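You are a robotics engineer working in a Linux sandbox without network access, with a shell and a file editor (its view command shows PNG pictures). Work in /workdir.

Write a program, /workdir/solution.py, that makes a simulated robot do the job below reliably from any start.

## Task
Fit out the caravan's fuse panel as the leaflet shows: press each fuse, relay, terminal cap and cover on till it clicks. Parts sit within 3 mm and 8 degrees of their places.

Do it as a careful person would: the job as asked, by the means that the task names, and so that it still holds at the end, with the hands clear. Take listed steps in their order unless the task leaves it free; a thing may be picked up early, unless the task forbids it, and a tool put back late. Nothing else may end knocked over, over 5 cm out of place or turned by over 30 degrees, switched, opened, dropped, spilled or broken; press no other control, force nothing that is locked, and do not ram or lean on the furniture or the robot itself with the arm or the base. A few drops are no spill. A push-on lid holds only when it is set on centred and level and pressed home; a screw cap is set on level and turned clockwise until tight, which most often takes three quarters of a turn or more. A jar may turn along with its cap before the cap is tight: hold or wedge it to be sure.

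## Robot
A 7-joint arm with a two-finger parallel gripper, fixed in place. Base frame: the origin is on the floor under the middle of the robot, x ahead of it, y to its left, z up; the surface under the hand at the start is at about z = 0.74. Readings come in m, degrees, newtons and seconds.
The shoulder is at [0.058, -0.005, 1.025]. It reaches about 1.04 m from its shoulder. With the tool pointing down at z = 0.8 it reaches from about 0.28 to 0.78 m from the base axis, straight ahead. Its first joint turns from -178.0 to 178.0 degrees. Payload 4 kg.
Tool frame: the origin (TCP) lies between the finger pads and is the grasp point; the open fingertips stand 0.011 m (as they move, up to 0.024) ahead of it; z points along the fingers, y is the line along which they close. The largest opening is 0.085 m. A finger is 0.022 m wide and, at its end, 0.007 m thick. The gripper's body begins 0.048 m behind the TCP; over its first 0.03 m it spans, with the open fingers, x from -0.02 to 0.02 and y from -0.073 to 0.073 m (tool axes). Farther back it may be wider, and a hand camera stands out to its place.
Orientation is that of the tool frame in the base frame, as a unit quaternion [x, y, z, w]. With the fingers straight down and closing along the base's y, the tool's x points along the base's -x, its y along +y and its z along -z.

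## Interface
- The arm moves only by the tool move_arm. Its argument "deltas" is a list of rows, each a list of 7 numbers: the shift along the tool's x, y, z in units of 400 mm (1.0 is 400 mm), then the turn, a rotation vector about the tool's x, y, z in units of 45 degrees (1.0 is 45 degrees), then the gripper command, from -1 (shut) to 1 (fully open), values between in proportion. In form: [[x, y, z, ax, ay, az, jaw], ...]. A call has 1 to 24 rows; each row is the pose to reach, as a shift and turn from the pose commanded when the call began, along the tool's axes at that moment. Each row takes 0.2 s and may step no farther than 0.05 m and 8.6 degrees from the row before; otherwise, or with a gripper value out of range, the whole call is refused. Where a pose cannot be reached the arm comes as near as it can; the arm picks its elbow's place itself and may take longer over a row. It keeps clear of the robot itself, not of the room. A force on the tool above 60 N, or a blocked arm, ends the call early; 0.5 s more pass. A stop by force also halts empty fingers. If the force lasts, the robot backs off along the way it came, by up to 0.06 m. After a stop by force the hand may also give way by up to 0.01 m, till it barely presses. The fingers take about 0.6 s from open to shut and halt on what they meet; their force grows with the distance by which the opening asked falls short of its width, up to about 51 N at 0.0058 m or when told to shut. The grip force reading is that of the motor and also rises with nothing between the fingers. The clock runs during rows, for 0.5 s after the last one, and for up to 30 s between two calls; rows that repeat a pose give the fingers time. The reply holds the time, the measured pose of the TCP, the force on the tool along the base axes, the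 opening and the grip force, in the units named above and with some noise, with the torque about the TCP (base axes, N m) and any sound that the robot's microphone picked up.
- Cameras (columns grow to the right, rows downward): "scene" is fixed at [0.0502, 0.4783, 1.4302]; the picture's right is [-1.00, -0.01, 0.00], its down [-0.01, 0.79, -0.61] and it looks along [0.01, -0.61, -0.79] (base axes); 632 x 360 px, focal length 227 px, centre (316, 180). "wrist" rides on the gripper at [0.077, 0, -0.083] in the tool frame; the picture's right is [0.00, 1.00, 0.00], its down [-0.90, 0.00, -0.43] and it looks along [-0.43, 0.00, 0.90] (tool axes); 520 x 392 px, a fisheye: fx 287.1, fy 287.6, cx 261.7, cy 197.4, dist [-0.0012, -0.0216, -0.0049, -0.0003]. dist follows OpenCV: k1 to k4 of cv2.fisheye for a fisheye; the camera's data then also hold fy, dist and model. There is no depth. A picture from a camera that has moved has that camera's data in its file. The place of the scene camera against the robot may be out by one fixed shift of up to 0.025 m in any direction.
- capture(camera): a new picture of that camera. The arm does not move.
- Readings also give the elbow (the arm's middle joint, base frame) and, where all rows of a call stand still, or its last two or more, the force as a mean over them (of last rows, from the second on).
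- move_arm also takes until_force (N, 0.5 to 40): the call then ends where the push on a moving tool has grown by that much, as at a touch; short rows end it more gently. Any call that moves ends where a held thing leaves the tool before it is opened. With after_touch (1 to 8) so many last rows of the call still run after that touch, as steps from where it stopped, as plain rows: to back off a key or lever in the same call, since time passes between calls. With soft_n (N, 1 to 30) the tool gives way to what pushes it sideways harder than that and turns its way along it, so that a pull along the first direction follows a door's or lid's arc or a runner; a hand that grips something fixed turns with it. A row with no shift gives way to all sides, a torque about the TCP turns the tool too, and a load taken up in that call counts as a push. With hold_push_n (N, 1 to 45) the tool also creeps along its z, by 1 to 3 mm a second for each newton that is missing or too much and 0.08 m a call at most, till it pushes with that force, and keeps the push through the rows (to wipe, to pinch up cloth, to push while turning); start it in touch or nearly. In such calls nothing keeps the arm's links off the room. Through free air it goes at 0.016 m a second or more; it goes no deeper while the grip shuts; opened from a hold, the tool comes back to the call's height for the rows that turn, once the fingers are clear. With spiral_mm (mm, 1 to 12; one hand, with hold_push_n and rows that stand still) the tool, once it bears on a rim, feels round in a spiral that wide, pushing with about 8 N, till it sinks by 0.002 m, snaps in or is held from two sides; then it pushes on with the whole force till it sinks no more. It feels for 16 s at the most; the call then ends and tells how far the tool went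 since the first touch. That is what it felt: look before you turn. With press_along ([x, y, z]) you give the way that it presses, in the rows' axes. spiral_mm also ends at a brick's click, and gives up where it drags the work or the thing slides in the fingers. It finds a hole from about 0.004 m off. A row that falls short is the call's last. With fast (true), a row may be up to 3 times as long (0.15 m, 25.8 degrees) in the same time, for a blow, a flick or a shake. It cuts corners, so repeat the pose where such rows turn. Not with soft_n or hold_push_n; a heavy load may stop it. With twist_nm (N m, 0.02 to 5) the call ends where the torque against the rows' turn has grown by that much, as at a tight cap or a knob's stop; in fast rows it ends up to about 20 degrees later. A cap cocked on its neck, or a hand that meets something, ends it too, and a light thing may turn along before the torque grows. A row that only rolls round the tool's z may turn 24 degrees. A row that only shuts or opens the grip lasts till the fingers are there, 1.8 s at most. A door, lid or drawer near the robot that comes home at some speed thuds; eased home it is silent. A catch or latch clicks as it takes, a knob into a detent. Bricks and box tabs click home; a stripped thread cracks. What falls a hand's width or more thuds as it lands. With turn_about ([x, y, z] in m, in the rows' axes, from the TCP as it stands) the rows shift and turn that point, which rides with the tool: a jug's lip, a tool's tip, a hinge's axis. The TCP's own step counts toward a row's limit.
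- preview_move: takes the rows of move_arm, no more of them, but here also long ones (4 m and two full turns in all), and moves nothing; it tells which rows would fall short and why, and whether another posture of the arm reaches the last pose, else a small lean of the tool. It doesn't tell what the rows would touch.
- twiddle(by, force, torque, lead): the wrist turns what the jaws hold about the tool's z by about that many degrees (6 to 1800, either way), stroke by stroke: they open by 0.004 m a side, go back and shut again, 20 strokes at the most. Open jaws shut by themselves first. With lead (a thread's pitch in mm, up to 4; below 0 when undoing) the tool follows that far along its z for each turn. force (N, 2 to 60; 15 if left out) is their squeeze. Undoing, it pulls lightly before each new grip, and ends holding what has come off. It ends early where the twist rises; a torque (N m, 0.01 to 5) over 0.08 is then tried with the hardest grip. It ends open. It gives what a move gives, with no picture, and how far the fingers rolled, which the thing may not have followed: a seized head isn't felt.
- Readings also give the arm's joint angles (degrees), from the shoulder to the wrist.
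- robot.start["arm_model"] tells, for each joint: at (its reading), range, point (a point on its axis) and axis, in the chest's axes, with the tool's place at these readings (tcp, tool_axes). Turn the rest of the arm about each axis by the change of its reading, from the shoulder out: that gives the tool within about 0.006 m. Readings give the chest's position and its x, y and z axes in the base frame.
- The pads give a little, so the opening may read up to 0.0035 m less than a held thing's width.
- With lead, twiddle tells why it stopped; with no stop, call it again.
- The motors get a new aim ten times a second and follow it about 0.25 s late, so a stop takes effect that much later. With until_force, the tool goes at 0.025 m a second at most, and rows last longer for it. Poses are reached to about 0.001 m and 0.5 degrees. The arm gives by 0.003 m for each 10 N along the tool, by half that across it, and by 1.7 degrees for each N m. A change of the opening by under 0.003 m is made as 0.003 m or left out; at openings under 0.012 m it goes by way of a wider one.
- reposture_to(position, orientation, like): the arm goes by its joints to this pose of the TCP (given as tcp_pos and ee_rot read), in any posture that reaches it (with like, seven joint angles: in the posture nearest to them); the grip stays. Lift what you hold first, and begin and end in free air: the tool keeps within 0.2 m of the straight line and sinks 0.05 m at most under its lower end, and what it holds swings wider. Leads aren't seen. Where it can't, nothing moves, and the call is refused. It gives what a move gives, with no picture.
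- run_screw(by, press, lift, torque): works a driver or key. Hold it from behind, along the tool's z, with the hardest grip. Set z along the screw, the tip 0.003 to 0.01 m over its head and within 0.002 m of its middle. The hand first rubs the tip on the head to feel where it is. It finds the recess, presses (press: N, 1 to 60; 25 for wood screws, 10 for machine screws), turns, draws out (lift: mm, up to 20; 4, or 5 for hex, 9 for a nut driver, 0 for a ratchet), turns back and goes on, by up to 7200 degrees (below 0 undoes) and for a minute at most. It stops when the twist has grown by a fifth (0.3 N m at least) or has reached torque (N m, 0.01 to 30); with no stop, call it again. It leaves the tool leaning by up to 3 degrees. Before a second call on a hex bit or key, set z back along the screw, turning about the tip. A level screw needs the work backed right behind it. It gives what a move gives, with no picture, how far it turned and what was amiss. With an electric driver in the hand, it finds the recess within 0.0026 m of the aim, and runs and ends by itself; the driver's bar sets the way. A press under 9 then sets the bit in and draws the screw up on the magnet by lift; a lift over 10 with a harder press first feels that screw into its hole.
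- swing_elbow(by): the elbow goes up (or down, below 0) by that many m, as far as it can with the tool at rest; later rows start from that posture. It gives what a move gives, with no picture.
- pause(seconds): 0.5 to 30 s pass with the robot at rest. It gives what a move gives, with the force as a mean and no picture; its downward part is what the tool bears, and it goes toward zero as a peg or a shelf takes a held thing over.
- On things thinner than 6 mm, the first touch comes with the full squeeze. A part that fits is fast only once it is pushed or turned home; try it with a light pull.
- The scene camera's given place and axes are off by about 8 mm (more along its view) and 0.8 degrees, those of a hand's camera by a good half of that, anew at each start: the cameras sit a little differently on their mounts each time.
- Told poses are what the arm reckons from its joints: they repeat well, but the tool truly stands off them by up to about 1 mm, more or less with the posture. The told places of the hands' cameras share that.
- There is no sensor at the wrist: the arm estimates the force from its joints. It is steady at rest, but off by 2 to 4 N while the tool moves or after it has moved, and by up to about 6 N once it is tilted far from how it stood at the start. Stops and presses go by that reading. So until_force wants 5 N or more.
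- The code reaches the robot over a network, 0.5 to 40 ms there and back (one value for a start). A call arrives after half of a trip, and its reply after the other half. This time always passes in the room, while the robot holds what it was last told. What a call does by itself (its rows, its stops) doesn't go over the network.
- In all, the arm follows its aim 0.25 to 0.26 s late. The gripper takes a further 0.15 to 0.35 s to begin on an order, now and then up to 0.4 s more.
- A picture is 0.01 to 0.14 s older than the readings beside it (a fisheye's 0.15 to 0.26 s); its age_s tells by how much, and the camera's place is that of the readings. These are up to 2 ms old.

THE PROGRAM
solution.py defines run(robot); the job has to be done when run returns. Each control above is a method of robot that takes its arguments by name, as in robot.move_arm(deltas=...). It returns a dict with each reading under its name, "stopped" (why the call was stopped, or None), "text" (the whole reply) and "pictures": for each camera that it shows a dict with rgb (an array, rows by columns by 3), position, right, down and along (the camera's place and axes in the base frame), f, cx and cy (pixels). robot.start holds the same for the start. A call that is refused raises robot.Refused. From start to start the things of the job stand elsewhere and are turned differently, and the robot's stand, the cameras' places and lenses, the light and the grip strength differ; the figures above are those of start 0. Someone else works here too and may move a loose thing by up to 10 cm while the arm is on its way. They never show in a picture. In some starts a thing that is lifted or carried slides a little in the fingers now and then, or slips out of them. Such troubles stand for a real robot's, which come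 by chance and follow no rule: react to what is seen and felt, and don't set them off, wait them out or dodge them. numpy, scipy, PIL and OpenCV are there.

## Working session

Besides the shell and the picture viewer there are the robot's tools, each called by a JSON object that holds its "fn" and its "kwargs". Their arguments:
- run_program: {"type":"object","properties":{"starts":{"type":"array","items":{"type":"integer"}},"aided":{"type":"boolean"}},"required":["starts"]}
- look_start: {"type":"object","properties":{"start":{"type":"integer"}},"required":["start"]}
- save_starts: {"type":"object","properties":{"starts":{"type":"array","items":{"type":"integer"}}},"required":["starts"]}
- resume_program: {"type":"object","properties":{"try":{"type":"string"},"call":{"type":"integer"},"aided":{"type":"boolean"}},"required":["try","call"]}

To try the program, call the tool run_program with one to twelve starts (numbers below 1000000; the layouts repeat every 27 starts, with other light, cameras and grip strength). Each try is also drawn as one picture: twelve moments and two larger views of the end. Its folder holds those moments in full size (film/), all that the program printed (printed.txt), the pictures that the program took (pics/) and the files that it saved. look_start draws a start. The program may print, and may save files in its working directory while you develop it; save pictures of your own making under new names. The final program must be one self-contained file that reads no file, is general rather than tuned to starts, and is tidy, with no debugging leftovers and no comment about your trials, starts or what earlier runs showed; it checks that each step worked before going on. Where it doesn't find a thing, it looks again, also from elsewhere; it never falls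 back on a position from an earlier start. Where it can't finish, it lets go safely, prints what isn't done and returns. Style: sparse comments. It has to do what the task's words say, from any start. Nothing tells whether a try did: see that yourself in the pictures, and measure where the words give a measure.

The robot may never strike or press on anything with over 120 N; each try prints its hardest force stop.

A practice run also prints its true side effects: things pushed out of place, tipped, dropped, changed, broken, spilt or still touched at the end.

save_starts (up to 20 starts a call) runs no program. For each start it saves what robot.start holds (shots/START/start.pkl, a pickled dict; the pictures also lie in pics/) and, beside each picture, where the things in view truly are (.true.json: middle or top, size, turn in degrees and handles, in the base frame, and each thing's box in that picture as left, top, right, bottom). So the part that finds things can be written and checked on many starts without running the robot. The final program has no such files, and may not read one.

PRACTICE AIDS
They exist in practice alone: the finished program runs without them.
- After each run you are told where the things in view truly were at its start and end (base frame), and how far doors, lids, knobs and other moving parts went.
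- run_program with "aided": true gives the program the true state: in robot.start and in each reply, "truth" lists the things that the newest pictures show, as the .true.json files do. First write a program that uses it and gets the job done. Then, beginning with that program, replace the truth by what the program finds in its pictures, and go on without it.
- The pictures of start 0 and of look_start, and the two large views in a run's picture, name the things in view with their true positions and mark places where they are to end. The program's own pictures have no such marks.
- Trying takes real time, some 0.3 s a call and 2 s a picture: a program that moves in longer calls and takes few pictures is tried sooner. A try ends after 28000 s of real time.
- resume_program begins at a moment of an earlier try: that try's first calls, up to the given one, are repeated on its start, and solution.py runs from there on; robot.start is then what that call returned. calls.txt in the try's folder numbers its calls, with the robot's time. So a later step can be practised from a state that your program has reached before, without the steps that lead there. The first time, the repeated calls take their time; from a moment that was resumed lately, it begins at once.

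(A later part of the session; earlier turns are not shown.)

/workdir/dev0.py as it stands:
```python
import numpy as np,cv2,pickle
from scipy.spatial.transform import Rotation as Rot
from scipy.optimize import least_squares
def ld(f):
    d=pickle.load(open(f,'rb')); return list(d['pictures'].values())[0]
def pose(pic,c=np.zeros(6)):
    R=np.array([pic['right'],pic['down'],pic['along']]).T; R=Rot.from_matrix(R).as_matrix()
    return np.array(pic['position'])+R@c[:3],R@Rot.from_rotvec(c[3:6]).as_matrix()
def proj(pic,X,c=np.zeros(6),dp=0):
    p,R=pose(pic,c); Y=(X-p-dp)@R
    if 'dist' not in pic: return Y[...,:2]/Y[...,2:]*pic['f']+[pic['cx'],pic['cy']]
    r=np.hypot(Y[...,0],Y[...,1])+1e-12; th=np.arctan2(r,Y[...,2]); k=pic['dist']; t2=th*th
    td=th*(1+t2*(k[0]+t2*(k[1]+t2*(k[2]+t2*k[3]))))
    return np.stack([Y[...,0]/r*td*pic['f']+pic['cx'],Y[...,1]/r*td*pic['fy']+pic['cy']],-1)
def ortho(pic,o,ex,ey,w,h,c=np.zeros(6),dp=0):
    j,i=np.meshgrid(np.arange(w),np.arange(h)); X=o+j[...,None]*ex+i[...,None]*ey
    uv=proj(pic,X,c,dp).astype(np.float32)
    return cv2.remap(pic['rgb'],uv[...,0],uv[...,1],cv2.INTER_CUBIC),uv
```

```bash
cd /workdir && ls && cat build.py && cat src/00_geometry.py
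```

```text
Q0.pkl
ba.py
ba2.py
build.py
cal0.npy
cal0.pkl
crop.py
dev0.py
hv.py
lib.py
lst.py
mont.py
obs.npy
or1.py
pics
runs
shots
solution.py
src
start0
t1.py
v
x1.py
zoom.py
import sys,glob,re
args=sys.argv[1:]; final='--final' in args; extra=[a for a in args if a.endswith('.py')]
out='lib.py' if '--lib' in args else 'solution.py'
fs=sorted(glob.glob('src/[0-9][0-9]_*.py'))+extra
t='\n\n'.join(open(f).read().strip('\n')+'\n' for f in fs)
if final: t=''.join(l for l in t.splitlines(True) if not l.rstrip().endswith('# DBG'))
open(out,'w').write(t); compile(t,out,'exec')
if out!='lib.py' and not final: open('lib.py','w').write('\n\n'.join(open(f).read().strip('\n')+'\n' for f in fs if f not in extra))
"""Fit out the caravan's fuse panel in the leaflet's order: fuses, relays, terminal caps, covers."""
import itertools
import pickle  # DBG
import time

import cv2
import numpy as np
from scipy.optimize import least_squares
from scipy.spatial import ConvexHull
from scipy.spatial.transform import Rotation

MM = 1e-3
UP = np.array([0.0, 0.0, 1.0])
DOWNWARD = np.diag([1.0, -1.0, -1.0])


class Trouble(Exception):
    """A step did not work out."""


def unit(v):
    v = np.asarray(v, float)
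    return v / np.maximum(np.linalg.norm(v, axis=-1, keepdims=True), 1e-12)


def wrap(degrees, period=360):
    return (degrees + period / 2) % period - period / 2


def heading(v):
    return np.degrees(np.arctan2(v[..., 1], v[..., 0]))


def bearing(degrees):
    return np.array([np.cos(np.radians(degrees)), np.sin(np.radians(degrees)), 0.0])


def angle_between(a, b):
    return np.degrees(np.arccos(np.clip(np.sum(unit(a) * unit(b), axis=-1), -1, 1)))


def turn(x=0.0, y=0.0, z=0.0):
    return cv2.Rodrigues(np.radians([float(x), float(y), float(z)]))[0]


def turn_vector(R):
    return Rotation.from_matrix(R).as_rotvec(degrees=True)


def frame(p=(0, 0, 0), R=np.eye(3)):
    T = np.eye(4)
    T[:3, :3], T[:3, 3] = R, p
    return T


def inverse(T):
    return frame(-T[:3, :3].T @ T[:3, 3], T[:3, :3].T)


def apply(T, points):
    return np.asarray(points) @ T[:3, :3].T + T[:3, 3]


def shifted(T, by):
    return frame(T[:3, 3] + by, T[:3, :3])


def raised_to(T, z):
    return frame([T[0, 3], T[1, 3], z], T[:3, :3])


def nudged(T, step):
    """T moved by six numbers along its own axes: millimetres, then degrees."""
    return T @ frame(np.asarray(step[:3]) * MM, turn(*step[3:]))


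def hand_axes(twist, lean=0.0, toward=0.0):
    """Tool axes: fingers down with the camera at bearing `twist`, then swung by `lean` toward a bearing."""
    return turn(*(lean * bearing(toward - 90))) @ turn(z=twist) @ DOWNWARD


def swing_and_twist(R):
    swing = unit(np.cross(-UP, R[:, 2])) * angle_between(-UP, R[:, 2])
    return swing, heading(turn(*-swing) @ R[:, 0])


def box(x, y, z):
    """A box from three ranges in millimetres, as its low and high corner."""
    return np.array([x, y, z], float).T * MM


def span(middle, size):
    return middle - size / 2, middle + size / 2


def corners(b):
    return np.array(list(itertools.product(*b.T)))


def box_distance(b, points):
    d = np.abs(points - b.mean(0)) - (b[1] - b[0]) / 2
    return np.linalg.norm(np.maximum(d, 0), axis=-1) + np.minimum(d.max(-1), 0)


def box_blocks(b, points, eye, margin=0.15 * MM):
    """Which of the points are hidden from the eye by the box."""
    d = eye - points
    d = np.where(np.abs(d) < 1e-9, 1e-9, d)
    low, high = (b[0] + margin - points) / d, (b[1] - margin - points) / d
    enter, leave = np.minimum(low, high).max(-1), np.maximum(low, high).min(-1)
    return (enter < leave) & (leave > 0) & (enter < 1)


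def box_skin(b, pitch):
    axes = [np.linspace(low, high, int(np.ceil((high - low) / pitch)) + 1) for low, high in b.T]
    points = np.stack(np.meshgrid(*axes), -1).reshape(-1, 3)
    return points[box_distance(b, points) > -1e-9]
```

```bash
cd /workdir && cat src/10_arm.py src/20_camera.py src/30_panel.py
```

```text
FULL_OPENING = 0.085
PAD_HALF_WIDTH = 0.011


def fingertip(opening):
    """How far the fingertips stand ahead of the TCP."""
    return np.interp(opening, np.array([0, 10, 19, 30, 43, 60, 85]) * MM,
                     np.array([24.1, 24.4, 24.3, 23.7, 22.2, 18.8, 11.0]) * MM)


def finger_boxes(opening):
    gap, tip = opening / MM / 2, fingertip(opening) / MM
    right = [box((-11, 11), (gap, gap + 7), (tip - 38, tip)),
             box((-8, 8), (gap + 7, gap + 12.5), (tip - 38, tip - 7)),
             box((-14, 14), (gap, gap + 29), (tip - 48, tip - 35)),
             box((-20, 20), (0, (gap + 29 + 70) / 2), (-48, tip - 45))]
    return right + [np.sort(b * [1, -1, 1], axis=0) for b in right]


HAND_BOXES = [box((-21, 21), (-73, 73), (-90, -46)),
              box((-38, 38), (-42, 42), (-145, -78)),
              box((-57, -30), (-24, 24), (-130, -88)),
              box((40, 104), (-21, 21), (-128, -78)),
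              box((30, 86), (-49, 49), (-190, -118)),
              box((-46, 46), (-46, 46), (-355, -145))]


class Arm:
    """The arm with its gripper; keeps track of the commanded pose, from which rows are counted."""

    def __init__(self, robot):
        self.robot = robot
        model = robot.start['arm_model']
        points, axes = np.array(model['point']) + robot.start['chest position'], np.array(model['axis'])
        self.shoulder = np.array([*points[0, :2], points[1, 2]])
        self.upper_arm = abs((points[3] - points[1]) @ axes[2])
        self.forearm = abs((points[5] - points[3]) @ axes[4])
        self.hand = abs((np.array(model['tcp']) + robot.start['chest position'] - points[5]) @ axes[6])
        self.limits = np.array(model['range'])
        self.clicks = 0
        self.read(robot.start)
        self.aim = self.pose
        self.asked_opening = min(self.opening, FULL_OPENING)

    def read(self, reply):
        self.reply = reply
        self.pose = frame(reply['tcp_pos'], Rotation.from_quat(reply['ee_rot']).as_matrix())
        self.force = np.array(reply.get('mean force', reply['wrist_force']))
        self.opening, self.joints = reply['grip_width'], np.array(reply['joint angles'])
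        self.clicks += any(word in str(reply.get('heard', '')) for word in ('snap', 'click'))
        print(f"    t{reply['time_s']} {reply['tcp_pos']} F{reply['wrist_force']} w{self.opening} g{reply['grip_force']} q{np.round(self.joints).astype(int).tolist()} {reply.get('heard', '')} {(reply['stopped'] or '')[:70]}")  # DBG

    def posture(self, T):
        """Joint angles with the elbow straight up (None if out of reach), and the elbow's place."""
        line = T[:3, 3] - self.hand * T[:3, 2] - self.shoulder
        a, b, d = self.upper_arm, self.forearm, np.linalg.norm(line)
        if not abs(a - b) < d < a + b:
            return None, None
        swivel = heading(line)
        bend = np.degrees(np.arccos((d * d - a * a - b * b) / (2 * a * b)))
        pitch = angle_between(line, UP) - np.degrees(np.arccos((a * a + d * d - b * b) / (2 * a * d)))
        M = (turn(z=swivel) @ turn(y=pitch + bend)).T @ T[:3, :3] * [-1, -1, 1]
        wrist = np.degrees([-np.arctan2(M[1, 2], M[0, 2]), np.arccos(np.clip(M[2, 2], -1, 1)),
                            -np.arctan2(M[2, 1], -M[2, 0])])
        elbow = self.shoulder + a * turn(z=swivel) @ turn(y=pitch) @ UP
        return np.array([swivel, pitch, 0, bend, *wrist]), elbow

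    def ease(self, T):
        """Degrees left before a joint's end or a singular posture; below zero the pose is not used."""
        q, _ = self.posture(T)
        if q is None:
            return -90.0
        return min(q[3] - 16, self.limits[3, 1] - 4 - q[3], 100 - abs(q[4]), q[5] - 10,
                   self.limits[5, 1] - 6 - q[5], self.limits[6, 1] - 4 - abs(q[6]))

    def between(self, A, B, step, roll=None):
        """Poses from A to B; the hand rolls the way that keeps the last joint off its ends."""
        (swing_a, twist_a), (swing_b, twist_b) = swing_and_twist(A[:3, :3]), swing_and_twist(B[:3, :3])
        spin = wrap(twist_b - twist_a)
        (from_q, _), (to_q, _) = self.posture(A), self.posture(B)
        if from_q is not None and to_q is not None and np.abs(turn_vector(A[:3, :3].T @ B[:3, :3])).max() > 8:
            wanted = to_q[6] - (from_q[6] if roll is None else roll) + to_q[0] - from_q[0]
            spin = wanted + wrap(spin - wanted)
        swung = np.linalg.norm(swing_b - swing_a)
        pace = 20 if swung < 0.05 and np.linalg.norm(B[:3, 3] - A[:3, 3]) < 1e-6 and np.linalg.norm(swing_a) < 0.05 else 8
        n = int(np.ceil(max(np.linalg.norm(B[:3, 3] - A[:3, 3]) / step, np.hypot(swung, spin) / pace, 1)))
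        return [frame(A[:3, 3] + k * (B[:3, 3] - A[:3, 3]),
                      turn(*(swing_a + k * (swing_b - swing_a))) @ hand_axes(twist_a + k * spin))
                for k in np.arange(1, n + 1) / n]

    def send(self, poses, **options):
        """Runs the poses as rows. Returns False if a call ended early."""
        jaw = float(np.clip(2 * self.asked_opening / FULL_OPENING - 1, -1, 1))
        for first in range(0, len(poses), 24):
            chunk = poses[first:first + 24]
            steps = [inverse(self.aim) @ T for T in chunk]
            rows = [[*map(float, S[:3, 3] / 0.4), *map(float, turn_vector(S[:3, :3]) / 45), jaw] for S in steps]
            try:
                self.read(self.robot.move_arm(deltas=rows, **options))
            except self.robot.Refused as refusal:
                raise Trouble(f'a move was refused ({refusal})')
            self.aim = chunk[-1]
            if self.reply['stopped'] or 'short' in self.reply['text']:
                print('    ended early:', self.reply['text'].split('chest axes')[1][50:300])  # DBG
                self.aim = self.pose
                return False
        return True

    def path(self, targets, step):
        poses, roll = [self.aim], self.joints[6]
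        for T in targets:
            poses += self.between(poses[-1], T, step, roll)
            roll = None
        return poses[1:]

    def lag(self):
        return self.pose[:3, 3] - self.aim[:3, 3]

    def move(self, *targets, step=0.045, opening=None, **options):
        """A move that may meet something."""
        if opening is not None:
            self.asked_opening = opening
        return self.send(self.path(targets, step), **options)

    def go(self, *targets, step=0.045, opening=None):
        """A move through free air. Returns whether the tool got there."""
        start = self.aim
        self.move(*targets, step=step, opening=opening)
        error = inverse(targets[-1]) @ self.pose
        shift, twist = error[:3, 3] / MM, turn_vector(error[:3, :3])
        if np.linalg.norm(shift) > 3 or np.linalg.norm(twist) > 2:
            print('    missed by', np.round(shift, 1), np.round(twist, 1))  # DBG
            if np.linalg.norm(self.force) < 7:
                self.aim = self.pose
            return False
        if np.linalg.norm(targets[-1][:3, 3] - start[:3, 3]) > 0.01:
            self.aim = nudged(self.aim, 0.25 * np.r_[shift, twist])
        return True

    def grip(self, opening):
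        self.asked_opening = opening
        self.send([self.aim])
        return self.opening

    def reposture(self, T):
        q, _ = self.posture(T)
        try:
            self.read(self.robot.reposture_to(
                position=[float(v) for v in T[:3, 3]],
                orientation=[float(v) for v in Rotation.from_matrix(T[:3, :3]).as_quat()],
                like=None if q is None else [float(v) for v in np.clip(q, *self.limits.T)]))
        except self.robot.Refused as refusal:
            raise Trouble(f'a change of posture was refused ({refusal})')
        arrived = np.linalg.norm(self.pose[:3, 3] - T[:3, 3]) < 0.003
        self.aim = T if arrived else self.pose
        return arrived

    def askew(self):
        """How far the elbow has drifted from straight up, in degrees of the first joints."""
        q, _ = self.posture(self.aim)
        return 0.0 if q is None else np.abs(wrap(self.joints - q))[[0, 2]].max()
class View:
    """A wrist picture with the camera's place, corrected by how the camera sits on its mount."""

    def __init__(self, picture, tool, opening, mount):
        self.rgb = picture['rgb'].astype(np.float32)
        self.focal = np.array([picture['f'], picture.get('fy', picture['f'])])
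        self.centre = np.array([picture['cx'], picture['cy']])
        self.dist = np.array(picture['dist'])
        axes = np.array([picture['right'], picture['down'], picture['along']]).T
        self.told = frame(picture['position'], Rotation.from_matrix(axes).as_matrix())
        self.tool, self.opening = tool, opening
        self.remount(mount)

    def remount(self, mount):
        self.pose = nudged(self.told, mount)
        self.eye = self.pose[:3, 3]
        height, width = self.rgb.shape[:2]
        rows, columns = np.mgrid[:height, :width]
        self.lens = np.hypot(columns - self.centre[0], rows - self.centre[1]) < 0.97 * self.focal[0]
        self.lens[:2] = self.lens[-2:] = self.lens[:, :2] = self.lens[:, -2:] = False
        hand = np.zeros((height, width), np.uint8)
        for b in finger_boxes(self.opening) + HAND_BOXES[:1]:
            outline = self.project(apply(self.tool, box_skin(b, 0.012))).astype(np.float32)
            cv2.fillConvexPoly(hand, np.round(cv2.convexHull(outline)).astype(np.int32), 1)
        margin = 7 if np.any(mount) else 31
        self.clear = (self.lens & (cv2.dilate(hand, np.ones((margin, margin))) == 0)).astype(np.float32)

    def project(self, points, pose=None):
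        pose = self.pose if pose is None else pose
        local = (points - pose[:3, 3]) @ pose[:3, :3]
        radius = np.hypot(local[..., 0], local[..., 1]) + 1e-12
        theta = np.minimum(np.arctan2(radius, local[..., 2]), 1.45)
        bent = theta * np.polyval([*self.dist[::-1], 1], theta * theta)
        return local[..., :2] * (bent / radius)[..., None] * self.focal + self.centre

    def rays(self, pixels):
        xy = (np.asarray(pixels, float) - self.centre) / self.focal
        bent = np.linalg.norm(xy, axis=-1, keepdims=True) + 1e-12
        theta = bent
        for _ in range(6):
            theta = bent / np.polyval([*self.dist[::-1], 1], theta * theta)
        return np.concatenate([xy / bent * np.sin(theta), np.cos(theta)], -1) @ self.pose[:3, :3].T

    def on_level(self, pixels, z):
        rays = self.rays(pixels)
        return self.eye + rays * (z - self.eye[2]) / np.minimum(rays[..., 2:], -1e-3)

    def shows(self, points):
        return sample(self.clear, self.project(points)) > 0.99


def sample(image, pixels, mode=cv2.INTER_LINEAR):
    shape = pixels.shape[:-1]
    if pixels.size == 0:
        return np.zeros(shape + image.shape[2:], np.float32)
    flat = pixels.astype(np.float32).reshape(-1, shape[-1] if len(shape) > 1 else 1, 2)
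    return cv2.remap(image, flat, None, mode).reshape(shape + image.shape[2:])


def grid(middle, half, pitch):
    """Level points around a middle; columns run along x and rows along y."""
    steps = np.arange(-round(half / pitch), round(half / pitch) + 1) * pitch
    x, y = np.meshgrid(steps, steps)
    return np.stack([x, y, 0 * x], -1) + middle


def find_edges(view, points, tangents, reach, darker=None):
    """Searches across each model edge for the picture's edge. Returns pixels, normals and contrasts."""
    pixels = view.project(points)
    along = unit(view.project(points + 0.2 * MM * tangents) - pixels)
    normals = along[:, ::-1] * [1, -1]
    if darker is not None:
        normals *= np.sign(np.sum(normals * (view.project(points + 0.2 * MM * darker) - pixels), -1, keepdims=True))
    offsets = np.arange(-reach - 1, reach + 1.01, 0.5)
    line = pixels[:, None] + offsets[:, None] * normals[:, None]
    profile = sum(sample(view.rgb, line + k * along[:, None], cv2.INTER_CUBIC) for k in (-1, 0, 1)) / 3
    slope = profile[:, 2:] - profile[:, :-2]
    strength = np.linalg.norm(slope, axis=-1) if darker is None else np.maximum(-slope.sum(-1), 0)
    before, here, after = strength[:, :-2], strength[:, 1:-1], strength[:, 2:]
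    peaks = (here >= before) & (here >= after)
    best = np.argmax(peaks * np.sqrt(here) * np.exp(-(offsets[2:-2] / (reach + 0.5)) ** 2), 1)
    pick = np.arange(len(best)), best
    offset = offsets[2:-2][best] + 0.25 * (before - after)[pick] / np.minimum((before - 2 * here + after)[pick], -1e-6)
    return pixels + np.clip(offset, -reach, reach)[:, None] * normals, normals, here[pick] * peaks[pick]


def soften(errors, scale):
    """Residuals whose squares grow only logarithmically, so that stray edges count little."""
    return np.sign(errors) * scale * np.sqrt(np.log1p((errors / scale) ** 2))
# Panel axes: x along the fuse rows toward the relays, y toward the printed title, z up from the table.
PANEL_TOP, BLOCK_TOP, SOCKET_TOP, POST_TOP = 28.3, 35.5, 39.0, 47.0
FUSE_XS, ROW_YS, RELAY_YS = (-108, -82, -56, -30, -4), (30, -30), (44, 0, -44)
RELAY_X, POST_X = 52, 108
LABEL_RGB = {'red': (205, 50, 50), 'orange': (240, 125, 45), 'yellow': (240, 195, 45), 'green': (65, 150, 70),
             'blue': (55, 100, 185), 'purple': (130, 80, 170), 'black': (60, 60, 62)}
ROW_COLOURS = (('red', 'orange', 'blue', 'red', 'yellow'), ('blue', 'green', 'orange', 'yellow', 'red'))
RELAY_COLOURS, CAP_COLOURS = ('black', 'purple', 'black'), ('red', 'black')
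PANEL_BODY = box(span(0, 268), span(0, 140), (0, PANEL_TOP))
PANEL_TABS = [box(span(x, 16), span(0, 18), (0, 4)) for x in (-142, 142)]
PANEL_BLOCKS = ([box(span(-56, 130), span(y, 25), (PANEL_TOP, BLOCK_TOP)) for y in ROW_YS]
                + [box(span(RELAY_X, 17), span(y, 24), (PANEL_TOP, SOCKET_TOP)) for y in RELAY_YS])
PANEL_POSTS = [box(span(POST_X, 12), span(y, 12), (PANEL_TOP, POST_TOP)) for y in ROW_YS]


def rectangle(x, y, width, height, z):
    return np.array([[x + i * width / 2, y + j * height / 2, z] for i, j in ((-1, -1), (1, -1), (1, 1), (-1, 1))]) * MM


def circle(x, y, radius, z, n=24):
    return np.array([[x, y, z] + radius * bearing(a) for a in np.arange(n) * 360 / n]) * MM


PANEL_PRINT = ([(rectangle(x, y - 21, 22, 11, PANEL_TOP), colour)
                for y, row in zip(ROW_YS, ROW_COLOURS) for x, colour in zip(FUSE_XS, row)]
               + [(rectangle(RELAY_X + 20, y, 13, 28, PANEL_TOP), colour) for y, colour in zip(RELAY_YS, RELAY_COLOURS)]
               + [(circle(POST_X, y, 15, PANEL_TOP), colour) for y, colour in zip(ROW_YS, CAP_COLOURS)])


def outline_points(polygons, pitch=3 * MM):
    points, tangents = [], []
    for polygon in polygons:
        for a, b in zip(polygon, np.roll(polygon, -1, 0)):
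            n = max(1, int(np.linalg.norm(b - a) / pitch))
            points += [a + (b - a) * (k + 1) / (n + 1) for k in range(n)]
            tangents += [unit(b - a)] * n
    return np.array(points), np.array(tangents)


PRINT_POINTS, PRINT_TANGENTS = outline_points([polygon for polygon, _ in PANEL_PRINT])


def panel_template(yaw, pitch):
    """The panel from above on a table-coloured ground, and the mask of the panel with a rim."""
    size, fine = 2 * round(0.17 / pitch) + 1, 3
    image, mask = np.full((size * fine, size * fine, 3), (160, 115, 85), np.uint8), np.zeros((size, size), np.uint8)

    def pixels(polygon, scale):
        return np.round((((polygon @ turn(z=yaw).T)[:, :2] / pitch + size / 2) * scale - 0.5) * 16).astype(np.int32)

    cv2.fillConvexPoly(mask, pixels(rectangle(0, 0, 288, 160, 0), 1), 1, shift=4)
    cv2.fillConvexPoly(image, pixels(rectangle(0, 0, 268, 140, 0), fine), (225, 220, 215), shift=4)
    for polygon, colour in PANEL_PRINT + [(corners(b)[[0, 4, 6, 2]], 'black') for b in PANEL_BLOCKS]:
        cv2.fillConvexPoly(image, pixels(polygon, fine), LABEL_RGB[colour], shift=4)
    return cv2.resize(image, (size, size), interpolation=cv2.INTER_AREA).astype(np.float32), mask.astype(np.float32)


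def match_template(view, middle, half, pitch, yaws, template, least_seen=0.45):
    """Best correlation of a level template with the picture, over places and yaws: score, place and yaw."""
    points = grid(middle, half, pitch)
    pixels = view.project(points)
    seen = (sample(view.clear, pixels) > 0.99).astype(np.float32)
    blur = max(0.4, 0.4 * pitch * view.focal[0] / np.linalg.norm(view.eye - middle))
    image = sample(cv2.GaussianBlur(view.rgb, (0, 0), blur), pixels).min(-1) * seen
    best = -1.0, None, None

    def slide(a, b):
        return cv2.matchTemplate(a, b, cv2.TM_CCORR)

    for yaw in yaws:
        pattern, mask = template(yaw, pitch)
        pattern = pattern.min(-1) * mask
        n = np.maximum(slide(seen, mask), 1)
        sum_image, sum_pattern = slide(image, mask), slide(seen, pattern)
        spread = (np.maximum(slide(image * image, mask) - sum_image ** 2 / n, 50 * n)
                  * np.maximum(slide(seen, pattern * pattern) - sum_pattern ** 2 / n, 50 * n))
        share = n / mask.sum()
        score = (slide(image, pattern) - sum_image * sum_pattern / n) / np.sqrt(spread)
        score *= (share > least_seen) * (0.8 + 0.2 * share)
        row, column = np.unravel_index(score.argmax(), score.shape)
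        if score[row, column] > best[0]:
            best = score[row, column], points[row + len(mask) // 2, column + len(mask) // 2], yaw
    return best


def spot_panel(view, table, near=None):
    """The panel's pose as one picture shows it, or None."""
    z = table + PANEL_TOP * MM
    if near is None:
        middle = view.on_level(view.centre, z)
        score, place, yaw = match_template(view, middle, 0.65, 5 * MM, np.arange(0, 360, 6), panel_template)
        if score < 0.4:
            return None
    else:
        place, yaw = np.array([*near[:2, 3], z]), heading(near[:3, 0])
    score, place, yaw = match_template(view, place, 0.2, 1.5 * MM, yaw + np.arange(-4, 4.1), panel_template, 0.3)
    return frame([*place[:2], table], turn(z=yaw)) if score > 0.5 else None


def print_edges(view, panel, reach, obstacles=()):
    """Model points on the outlines of the panel's labels, with the picture's edges that belong to them."""
    eye = apply(inverse(panel), view.eye)
    points = apply(panel, PRINT_POINTS)
    good = view.shows(points) & (angle_between(view.eye - points, UP) < 68)
    for b in PANEL_BLOCKS + PANEL_POSTS + list(obstacles):
        good &= ~box_blocks(b, PRINT_POINTS, eye, -0.9 * MM)
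    tangents = PRINT_TANGENTS[good] @ panel[:3, :3].T
    pixels, normals, contrast = find_edges(view, points[good], tangents, reach, np.cross(UP, tangents))
    return PRINT_POINTS[good][contrast > 25], pixels[contrast > 25], normals[contrast > 25]


def refine_panel(view, panel, reaches=(4, 2, 1.5), obstacles=(), slack=(2, 2, 2, 0.1, 0.1, 0.3)):
    """The panel's pose that best fits one picture, with the edges used; None if too few fit."""
    start, step = panel, np.zeros(6)
    for reach in reaches:
        edges = points, pixels, normals = print_edges(view, panel, reach, obstacles)
        if len(points) < 40:
            return None, None

        def errors(step):
            return np.sum((view.project(apply(nudged(start, step), points)) - pixels) * normals, 1)

        step = least_squares(lambda s: np.r_[soften(errors(s), reach / 4), 0.5 * s / slack], step).x
        panel = nudged(start, step)
    return (panel, edges) if np.mean(np.abs(errors(step)) < 0.8) > 0.7 else (None, None)


def calibrate(views, edges, panel, mount):
    """Fits the camera's seat on its mount and the panel's place to the label edges of several pictures."""
    def unpack(x):
        return x[:6], nudged(panel, [*x[6:8], 0, 0, 0, x[8]]), x[9], x[10:].reshape(-1, 6)

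    def residuals(x):
        seat, pose, spread, sway = unpack(x)
        errors = [np.sum((view.project(apply(nudged(pose, off), points), nudged(view.told, seat)) - pixels) * normals, 1)
                  for view, (points, pixels, normals), off in zip(views, edges, sway)]
        return np.r_[soften(np.concatenate(errors) - spread, 0.5) / 0.6,
                     (sway / [0.4, 0.4, 0.4, 0.04, 0.04, 0.04]).ravel(), seat / [6, 6, 6, 0.6, 0.6, 0.6]]

    fit = least_squares(residuals, np.r_[mount, np.zeros(4 + 6 * len(views))])
    print('    calibrated', np.round(fit.x[:10], 2), np.round(fit.x[10:].reshape(-1, 6)[:, :3], 1).tolist(), np.median(np.abs(fit.fun)))  # DBG
    return unpack(fit.x)[:2]
```

```bash
cd /workdir && cat x1.py t1.py mont.py zoom.py; ls runs runs/013_start0 v | head -120
```

```text
def S(a,n):
    time.sleep(0.3); d=a.robot.capture(camera='wrist'); d['T']=a.pose; d['opening']=a.opening; pickle.dump(d,open(n+'.pkl','wb'))
def run(robot):
    a=Arm(robot)
    def P(x,y,z,tw=-90,lean=0): return frame([x,y,z],hand_axes(tw,lean,tw))
    def press(T,z0,z1,st=0.0015):
        c=a.clicks
        for z in np.arange(z0,z1,-st):
            a.move(raised_to(T,z))
            if a.force[2]>35 or a.clicks>c: break
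    def rel(w):
        a.move(raised_to(a.aim,a.pose[2,3])); a.grip(w); a.go(shifted(a.aim,UP*0.05))
    a.go(P(0.676,-0.128,0.9),opening=0.032); a.go(P(0.676,-0.128,0.773)); print('cap')
    a.grip(0.014); a.go(P(0.676,-0.128,0.84)); S(a,'cap0')
    a.go(P(0.58,-0.108,0.84),P(0.58,-0.108,0.826)); S(a,'cap1')
    press(a.aim,0.823,0.775); S(a,'cap2'); rel(0.035); S(a,'cap3')
    c=np.array([0.667,-0.235,0])-bearing(174)*0.005; print('relay')
    a.go(P(*c[:2],0.86,-6),P(*c[:2],0.80,-6),opening=0.036); a.go(P(*c[:2],0.768,-6))
    a.grip(0.018); a.go(P(*c[:2],0.85,-6)); S(a,'rel0')
    a.go(P(0.40,-0.1,0.85,90),P(0.40,-0.1,0.78,90)); a.go(P(0.40,-0.1,0.768,90)); a.grip(0.036); a.go(P(0.40,-0.1,0.82,90),P(0.40,-0.1,0.82,-90))
    base=np.array([0.40,-0.1125,0.748])
    R=hand_axes(-90,65,-90); T=frame(base+[0,0.012,-0.006]-R@[-0.011,0,0.0243],R)
    a.go(shifted(T,UP*.04)); S(a,'rel1'); a.go(T); a.grip(0); a.go(shifted(T,UP*.1)); S(a,'rel2')
    r=R.T@(base-T[:3,3]); R2=hand_axes(-90,-25,-90); T=frame(np.array([0.55,-0.052,0.779])-R2@r,R2); print('seat',T[:3,3])
    a.go(shifted(T,UP*.05)); a.go(shifted(T,UP*.014)); S(a,'rel3')
    press(T,T[2,3]+0.012,T[2,3]-0.02); S(a,'rel4'); rel(0.035); S(a,'rel5'); print('cover')
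    a.go(P(0.666,-0.016,0.86,-102),P(0.666,-0.016,0.81,-102),opening=0.046); S(a,'cov0'); a.go(P(0.666,-0.016,0.775,-102))
    a.grip(0.028); a.go(P(0.666,-0.016,0.85,-102)); S(a,'cov1')
    a.go(P(0.58,0.056,0.85),P(0.58,0.056,0.818)); S(a,'cov2')
    press(a.aim,0.815,0.78); S(a,'cov3'); rel(0.046); S(a,'cov4')
    a.go(P(0.55,0.0,0.88,0,10),opening=0.085); S(a,'end')
    a.go(P(0.55,0.0,1.0,0,0)); print('short'); a.go(P(0.85,0.0,1.15,0,0)); print(a.reply['text'])
from lib import *
import dev0
names=[f'm{i}' for i in range(13)]+['r0','c0','c1']
P=[dev0.ld(f'runs/005_start0/{n}.pkl') for n in names]
d=pickle.load(open('shots/0/start.pkl','rb')); p=d['pictures']['wrist']
CT=inverse(frame(d['tcp_pos'],Rotation.from_quat(d['ee_rot']).as_matrix()))@frame(p['position'],np.array([p['right'],p['down'],p['along']]).T)
print(np.round(CT,4))
def mk(p,mount,op=0.085):
    told=frame(p['position'],np.array([p['right'],p['down'],p['along']]).T); return View(p,told@inverse(CT),op,mount)
if __name__=='__main__':
    V=[mk(p,np.zeros(6)) for p in P]
    t=time.time(); pan=spot_panel(V[0],0.74); print(pan[:3,3],heading(pan[:3,0]),time.time()-t)
    mount=np.zeros(6)
    for it in range(2):
        E=[];W=[]
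        for v in V:
            q=spot_panel(v,0.74,pan) if it==0 else pan
            if q is None: print('no spot'); continue
            q,e=refine_panel(v,q,(7,4,2,1.5),slack=(9,9,9,.5,.5,1))
            if q is None: print('no fit'); continue
            E.append(e);W.append(v)
        t=time.time(); mount,pan=calibrate(W,E,pan,mount); print(pan[:3,3],heading(pan[:3,0]),time.time()-t,[len(e[0]) for e in E])
        for v in V: v.remount(mount)
    pickle.dump((mount,pan),open('cal0.pkl','wb'))
import sys,pickle,cv2,numpy as np
def load(f):
    if f.endswith('.pkl'):
        d=pickle.load(open(f,'rb')); return list(d['pictures'].values())[0]['rgb'][...,::-1].copy()
    return cv2.imread(f)
out,n,sc=sys.argv[1],int(sys.argv[2]),float(sys.argv[3])
ims=[]
for f in sys.argv[4:]:
    im=cv2.resize(load(f),None,fx=sc,fy=sc,interpolation=cv2.INTER_CUBIC if sc>=1 else cv2.INTER_AREA)
    cv2.putText(im,f.split('/')[-1][:-4],(3,14),0,0.5,(0,255,0),1); ims.append(im)
h=max(i.shape[0] for i in ims);w=max(i.shape[1] for i in ims)
ims=[cv2.copyMakeBorder(i,0,h-i.shape[0],0,w-i.shape[1],0) for i in ims]
while len(ims)%n: ims.append(ims[0]*0)
cv2.imwrite(out,np.vstack([np.hstack(ims[r:r+n]) for r in range(0,len(ims),n)]))
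import sys,pickle,cv2,numpy as np
out,n,sc=sys.argv[1],int(sys.argv[2]),float(sys.argv[3]); x0,y0,x1,y1=map(int,sys.argv[4].split(','))
ims=[]
for f in sys.argv[5:]:
    im=list(pickle.load(open(f,'rb'))['pictures'].values())[0]['rgb'][...,::-1] if f.endswith('pkl') else cv2.imread(f)
    im=cv2.resize(np.ascontiguousarray(im[y0:y1,x0:x1]),None,fx=sc,fy=sc,interpolation=cv2.INTER_CUBIC)
    cv2.putText(im,f.split('/')[-1][:-4],(3,14),0,0.5,(0,255,0),1); ims.append(im)
while len(ims)%n: ims.append(ims[0]*0)
cv2.imwrite(out,np.vstack([np.hstack(ims[r:r+n]) for r in range(0,len(ims),n)]))
runs:
002_start1
004_start0
005_start0
006_start0
007_start0
008_start0
009_start0
010_start0
011_start0
012_start0
013_start0

runs/013_start0:
calls.txt
cap0.pkl
cap1.pkl
cap2.pkl
cap3.pkl
cov0.pkl
cov1.pkl
cov2.pkl
cov3.pkl
cov4.pkl
end.pkl
film
film.png
pics
printed.txt
rel0.pkl
rel1.pkl
rel2.pkl
rel3.pkl
rel4.pkl
rel5.pkl
solution.py

v:
a.png
b.png
s0.png
s12.png
s18.png
s6.png
w0.png
w18.png
w9.png
```

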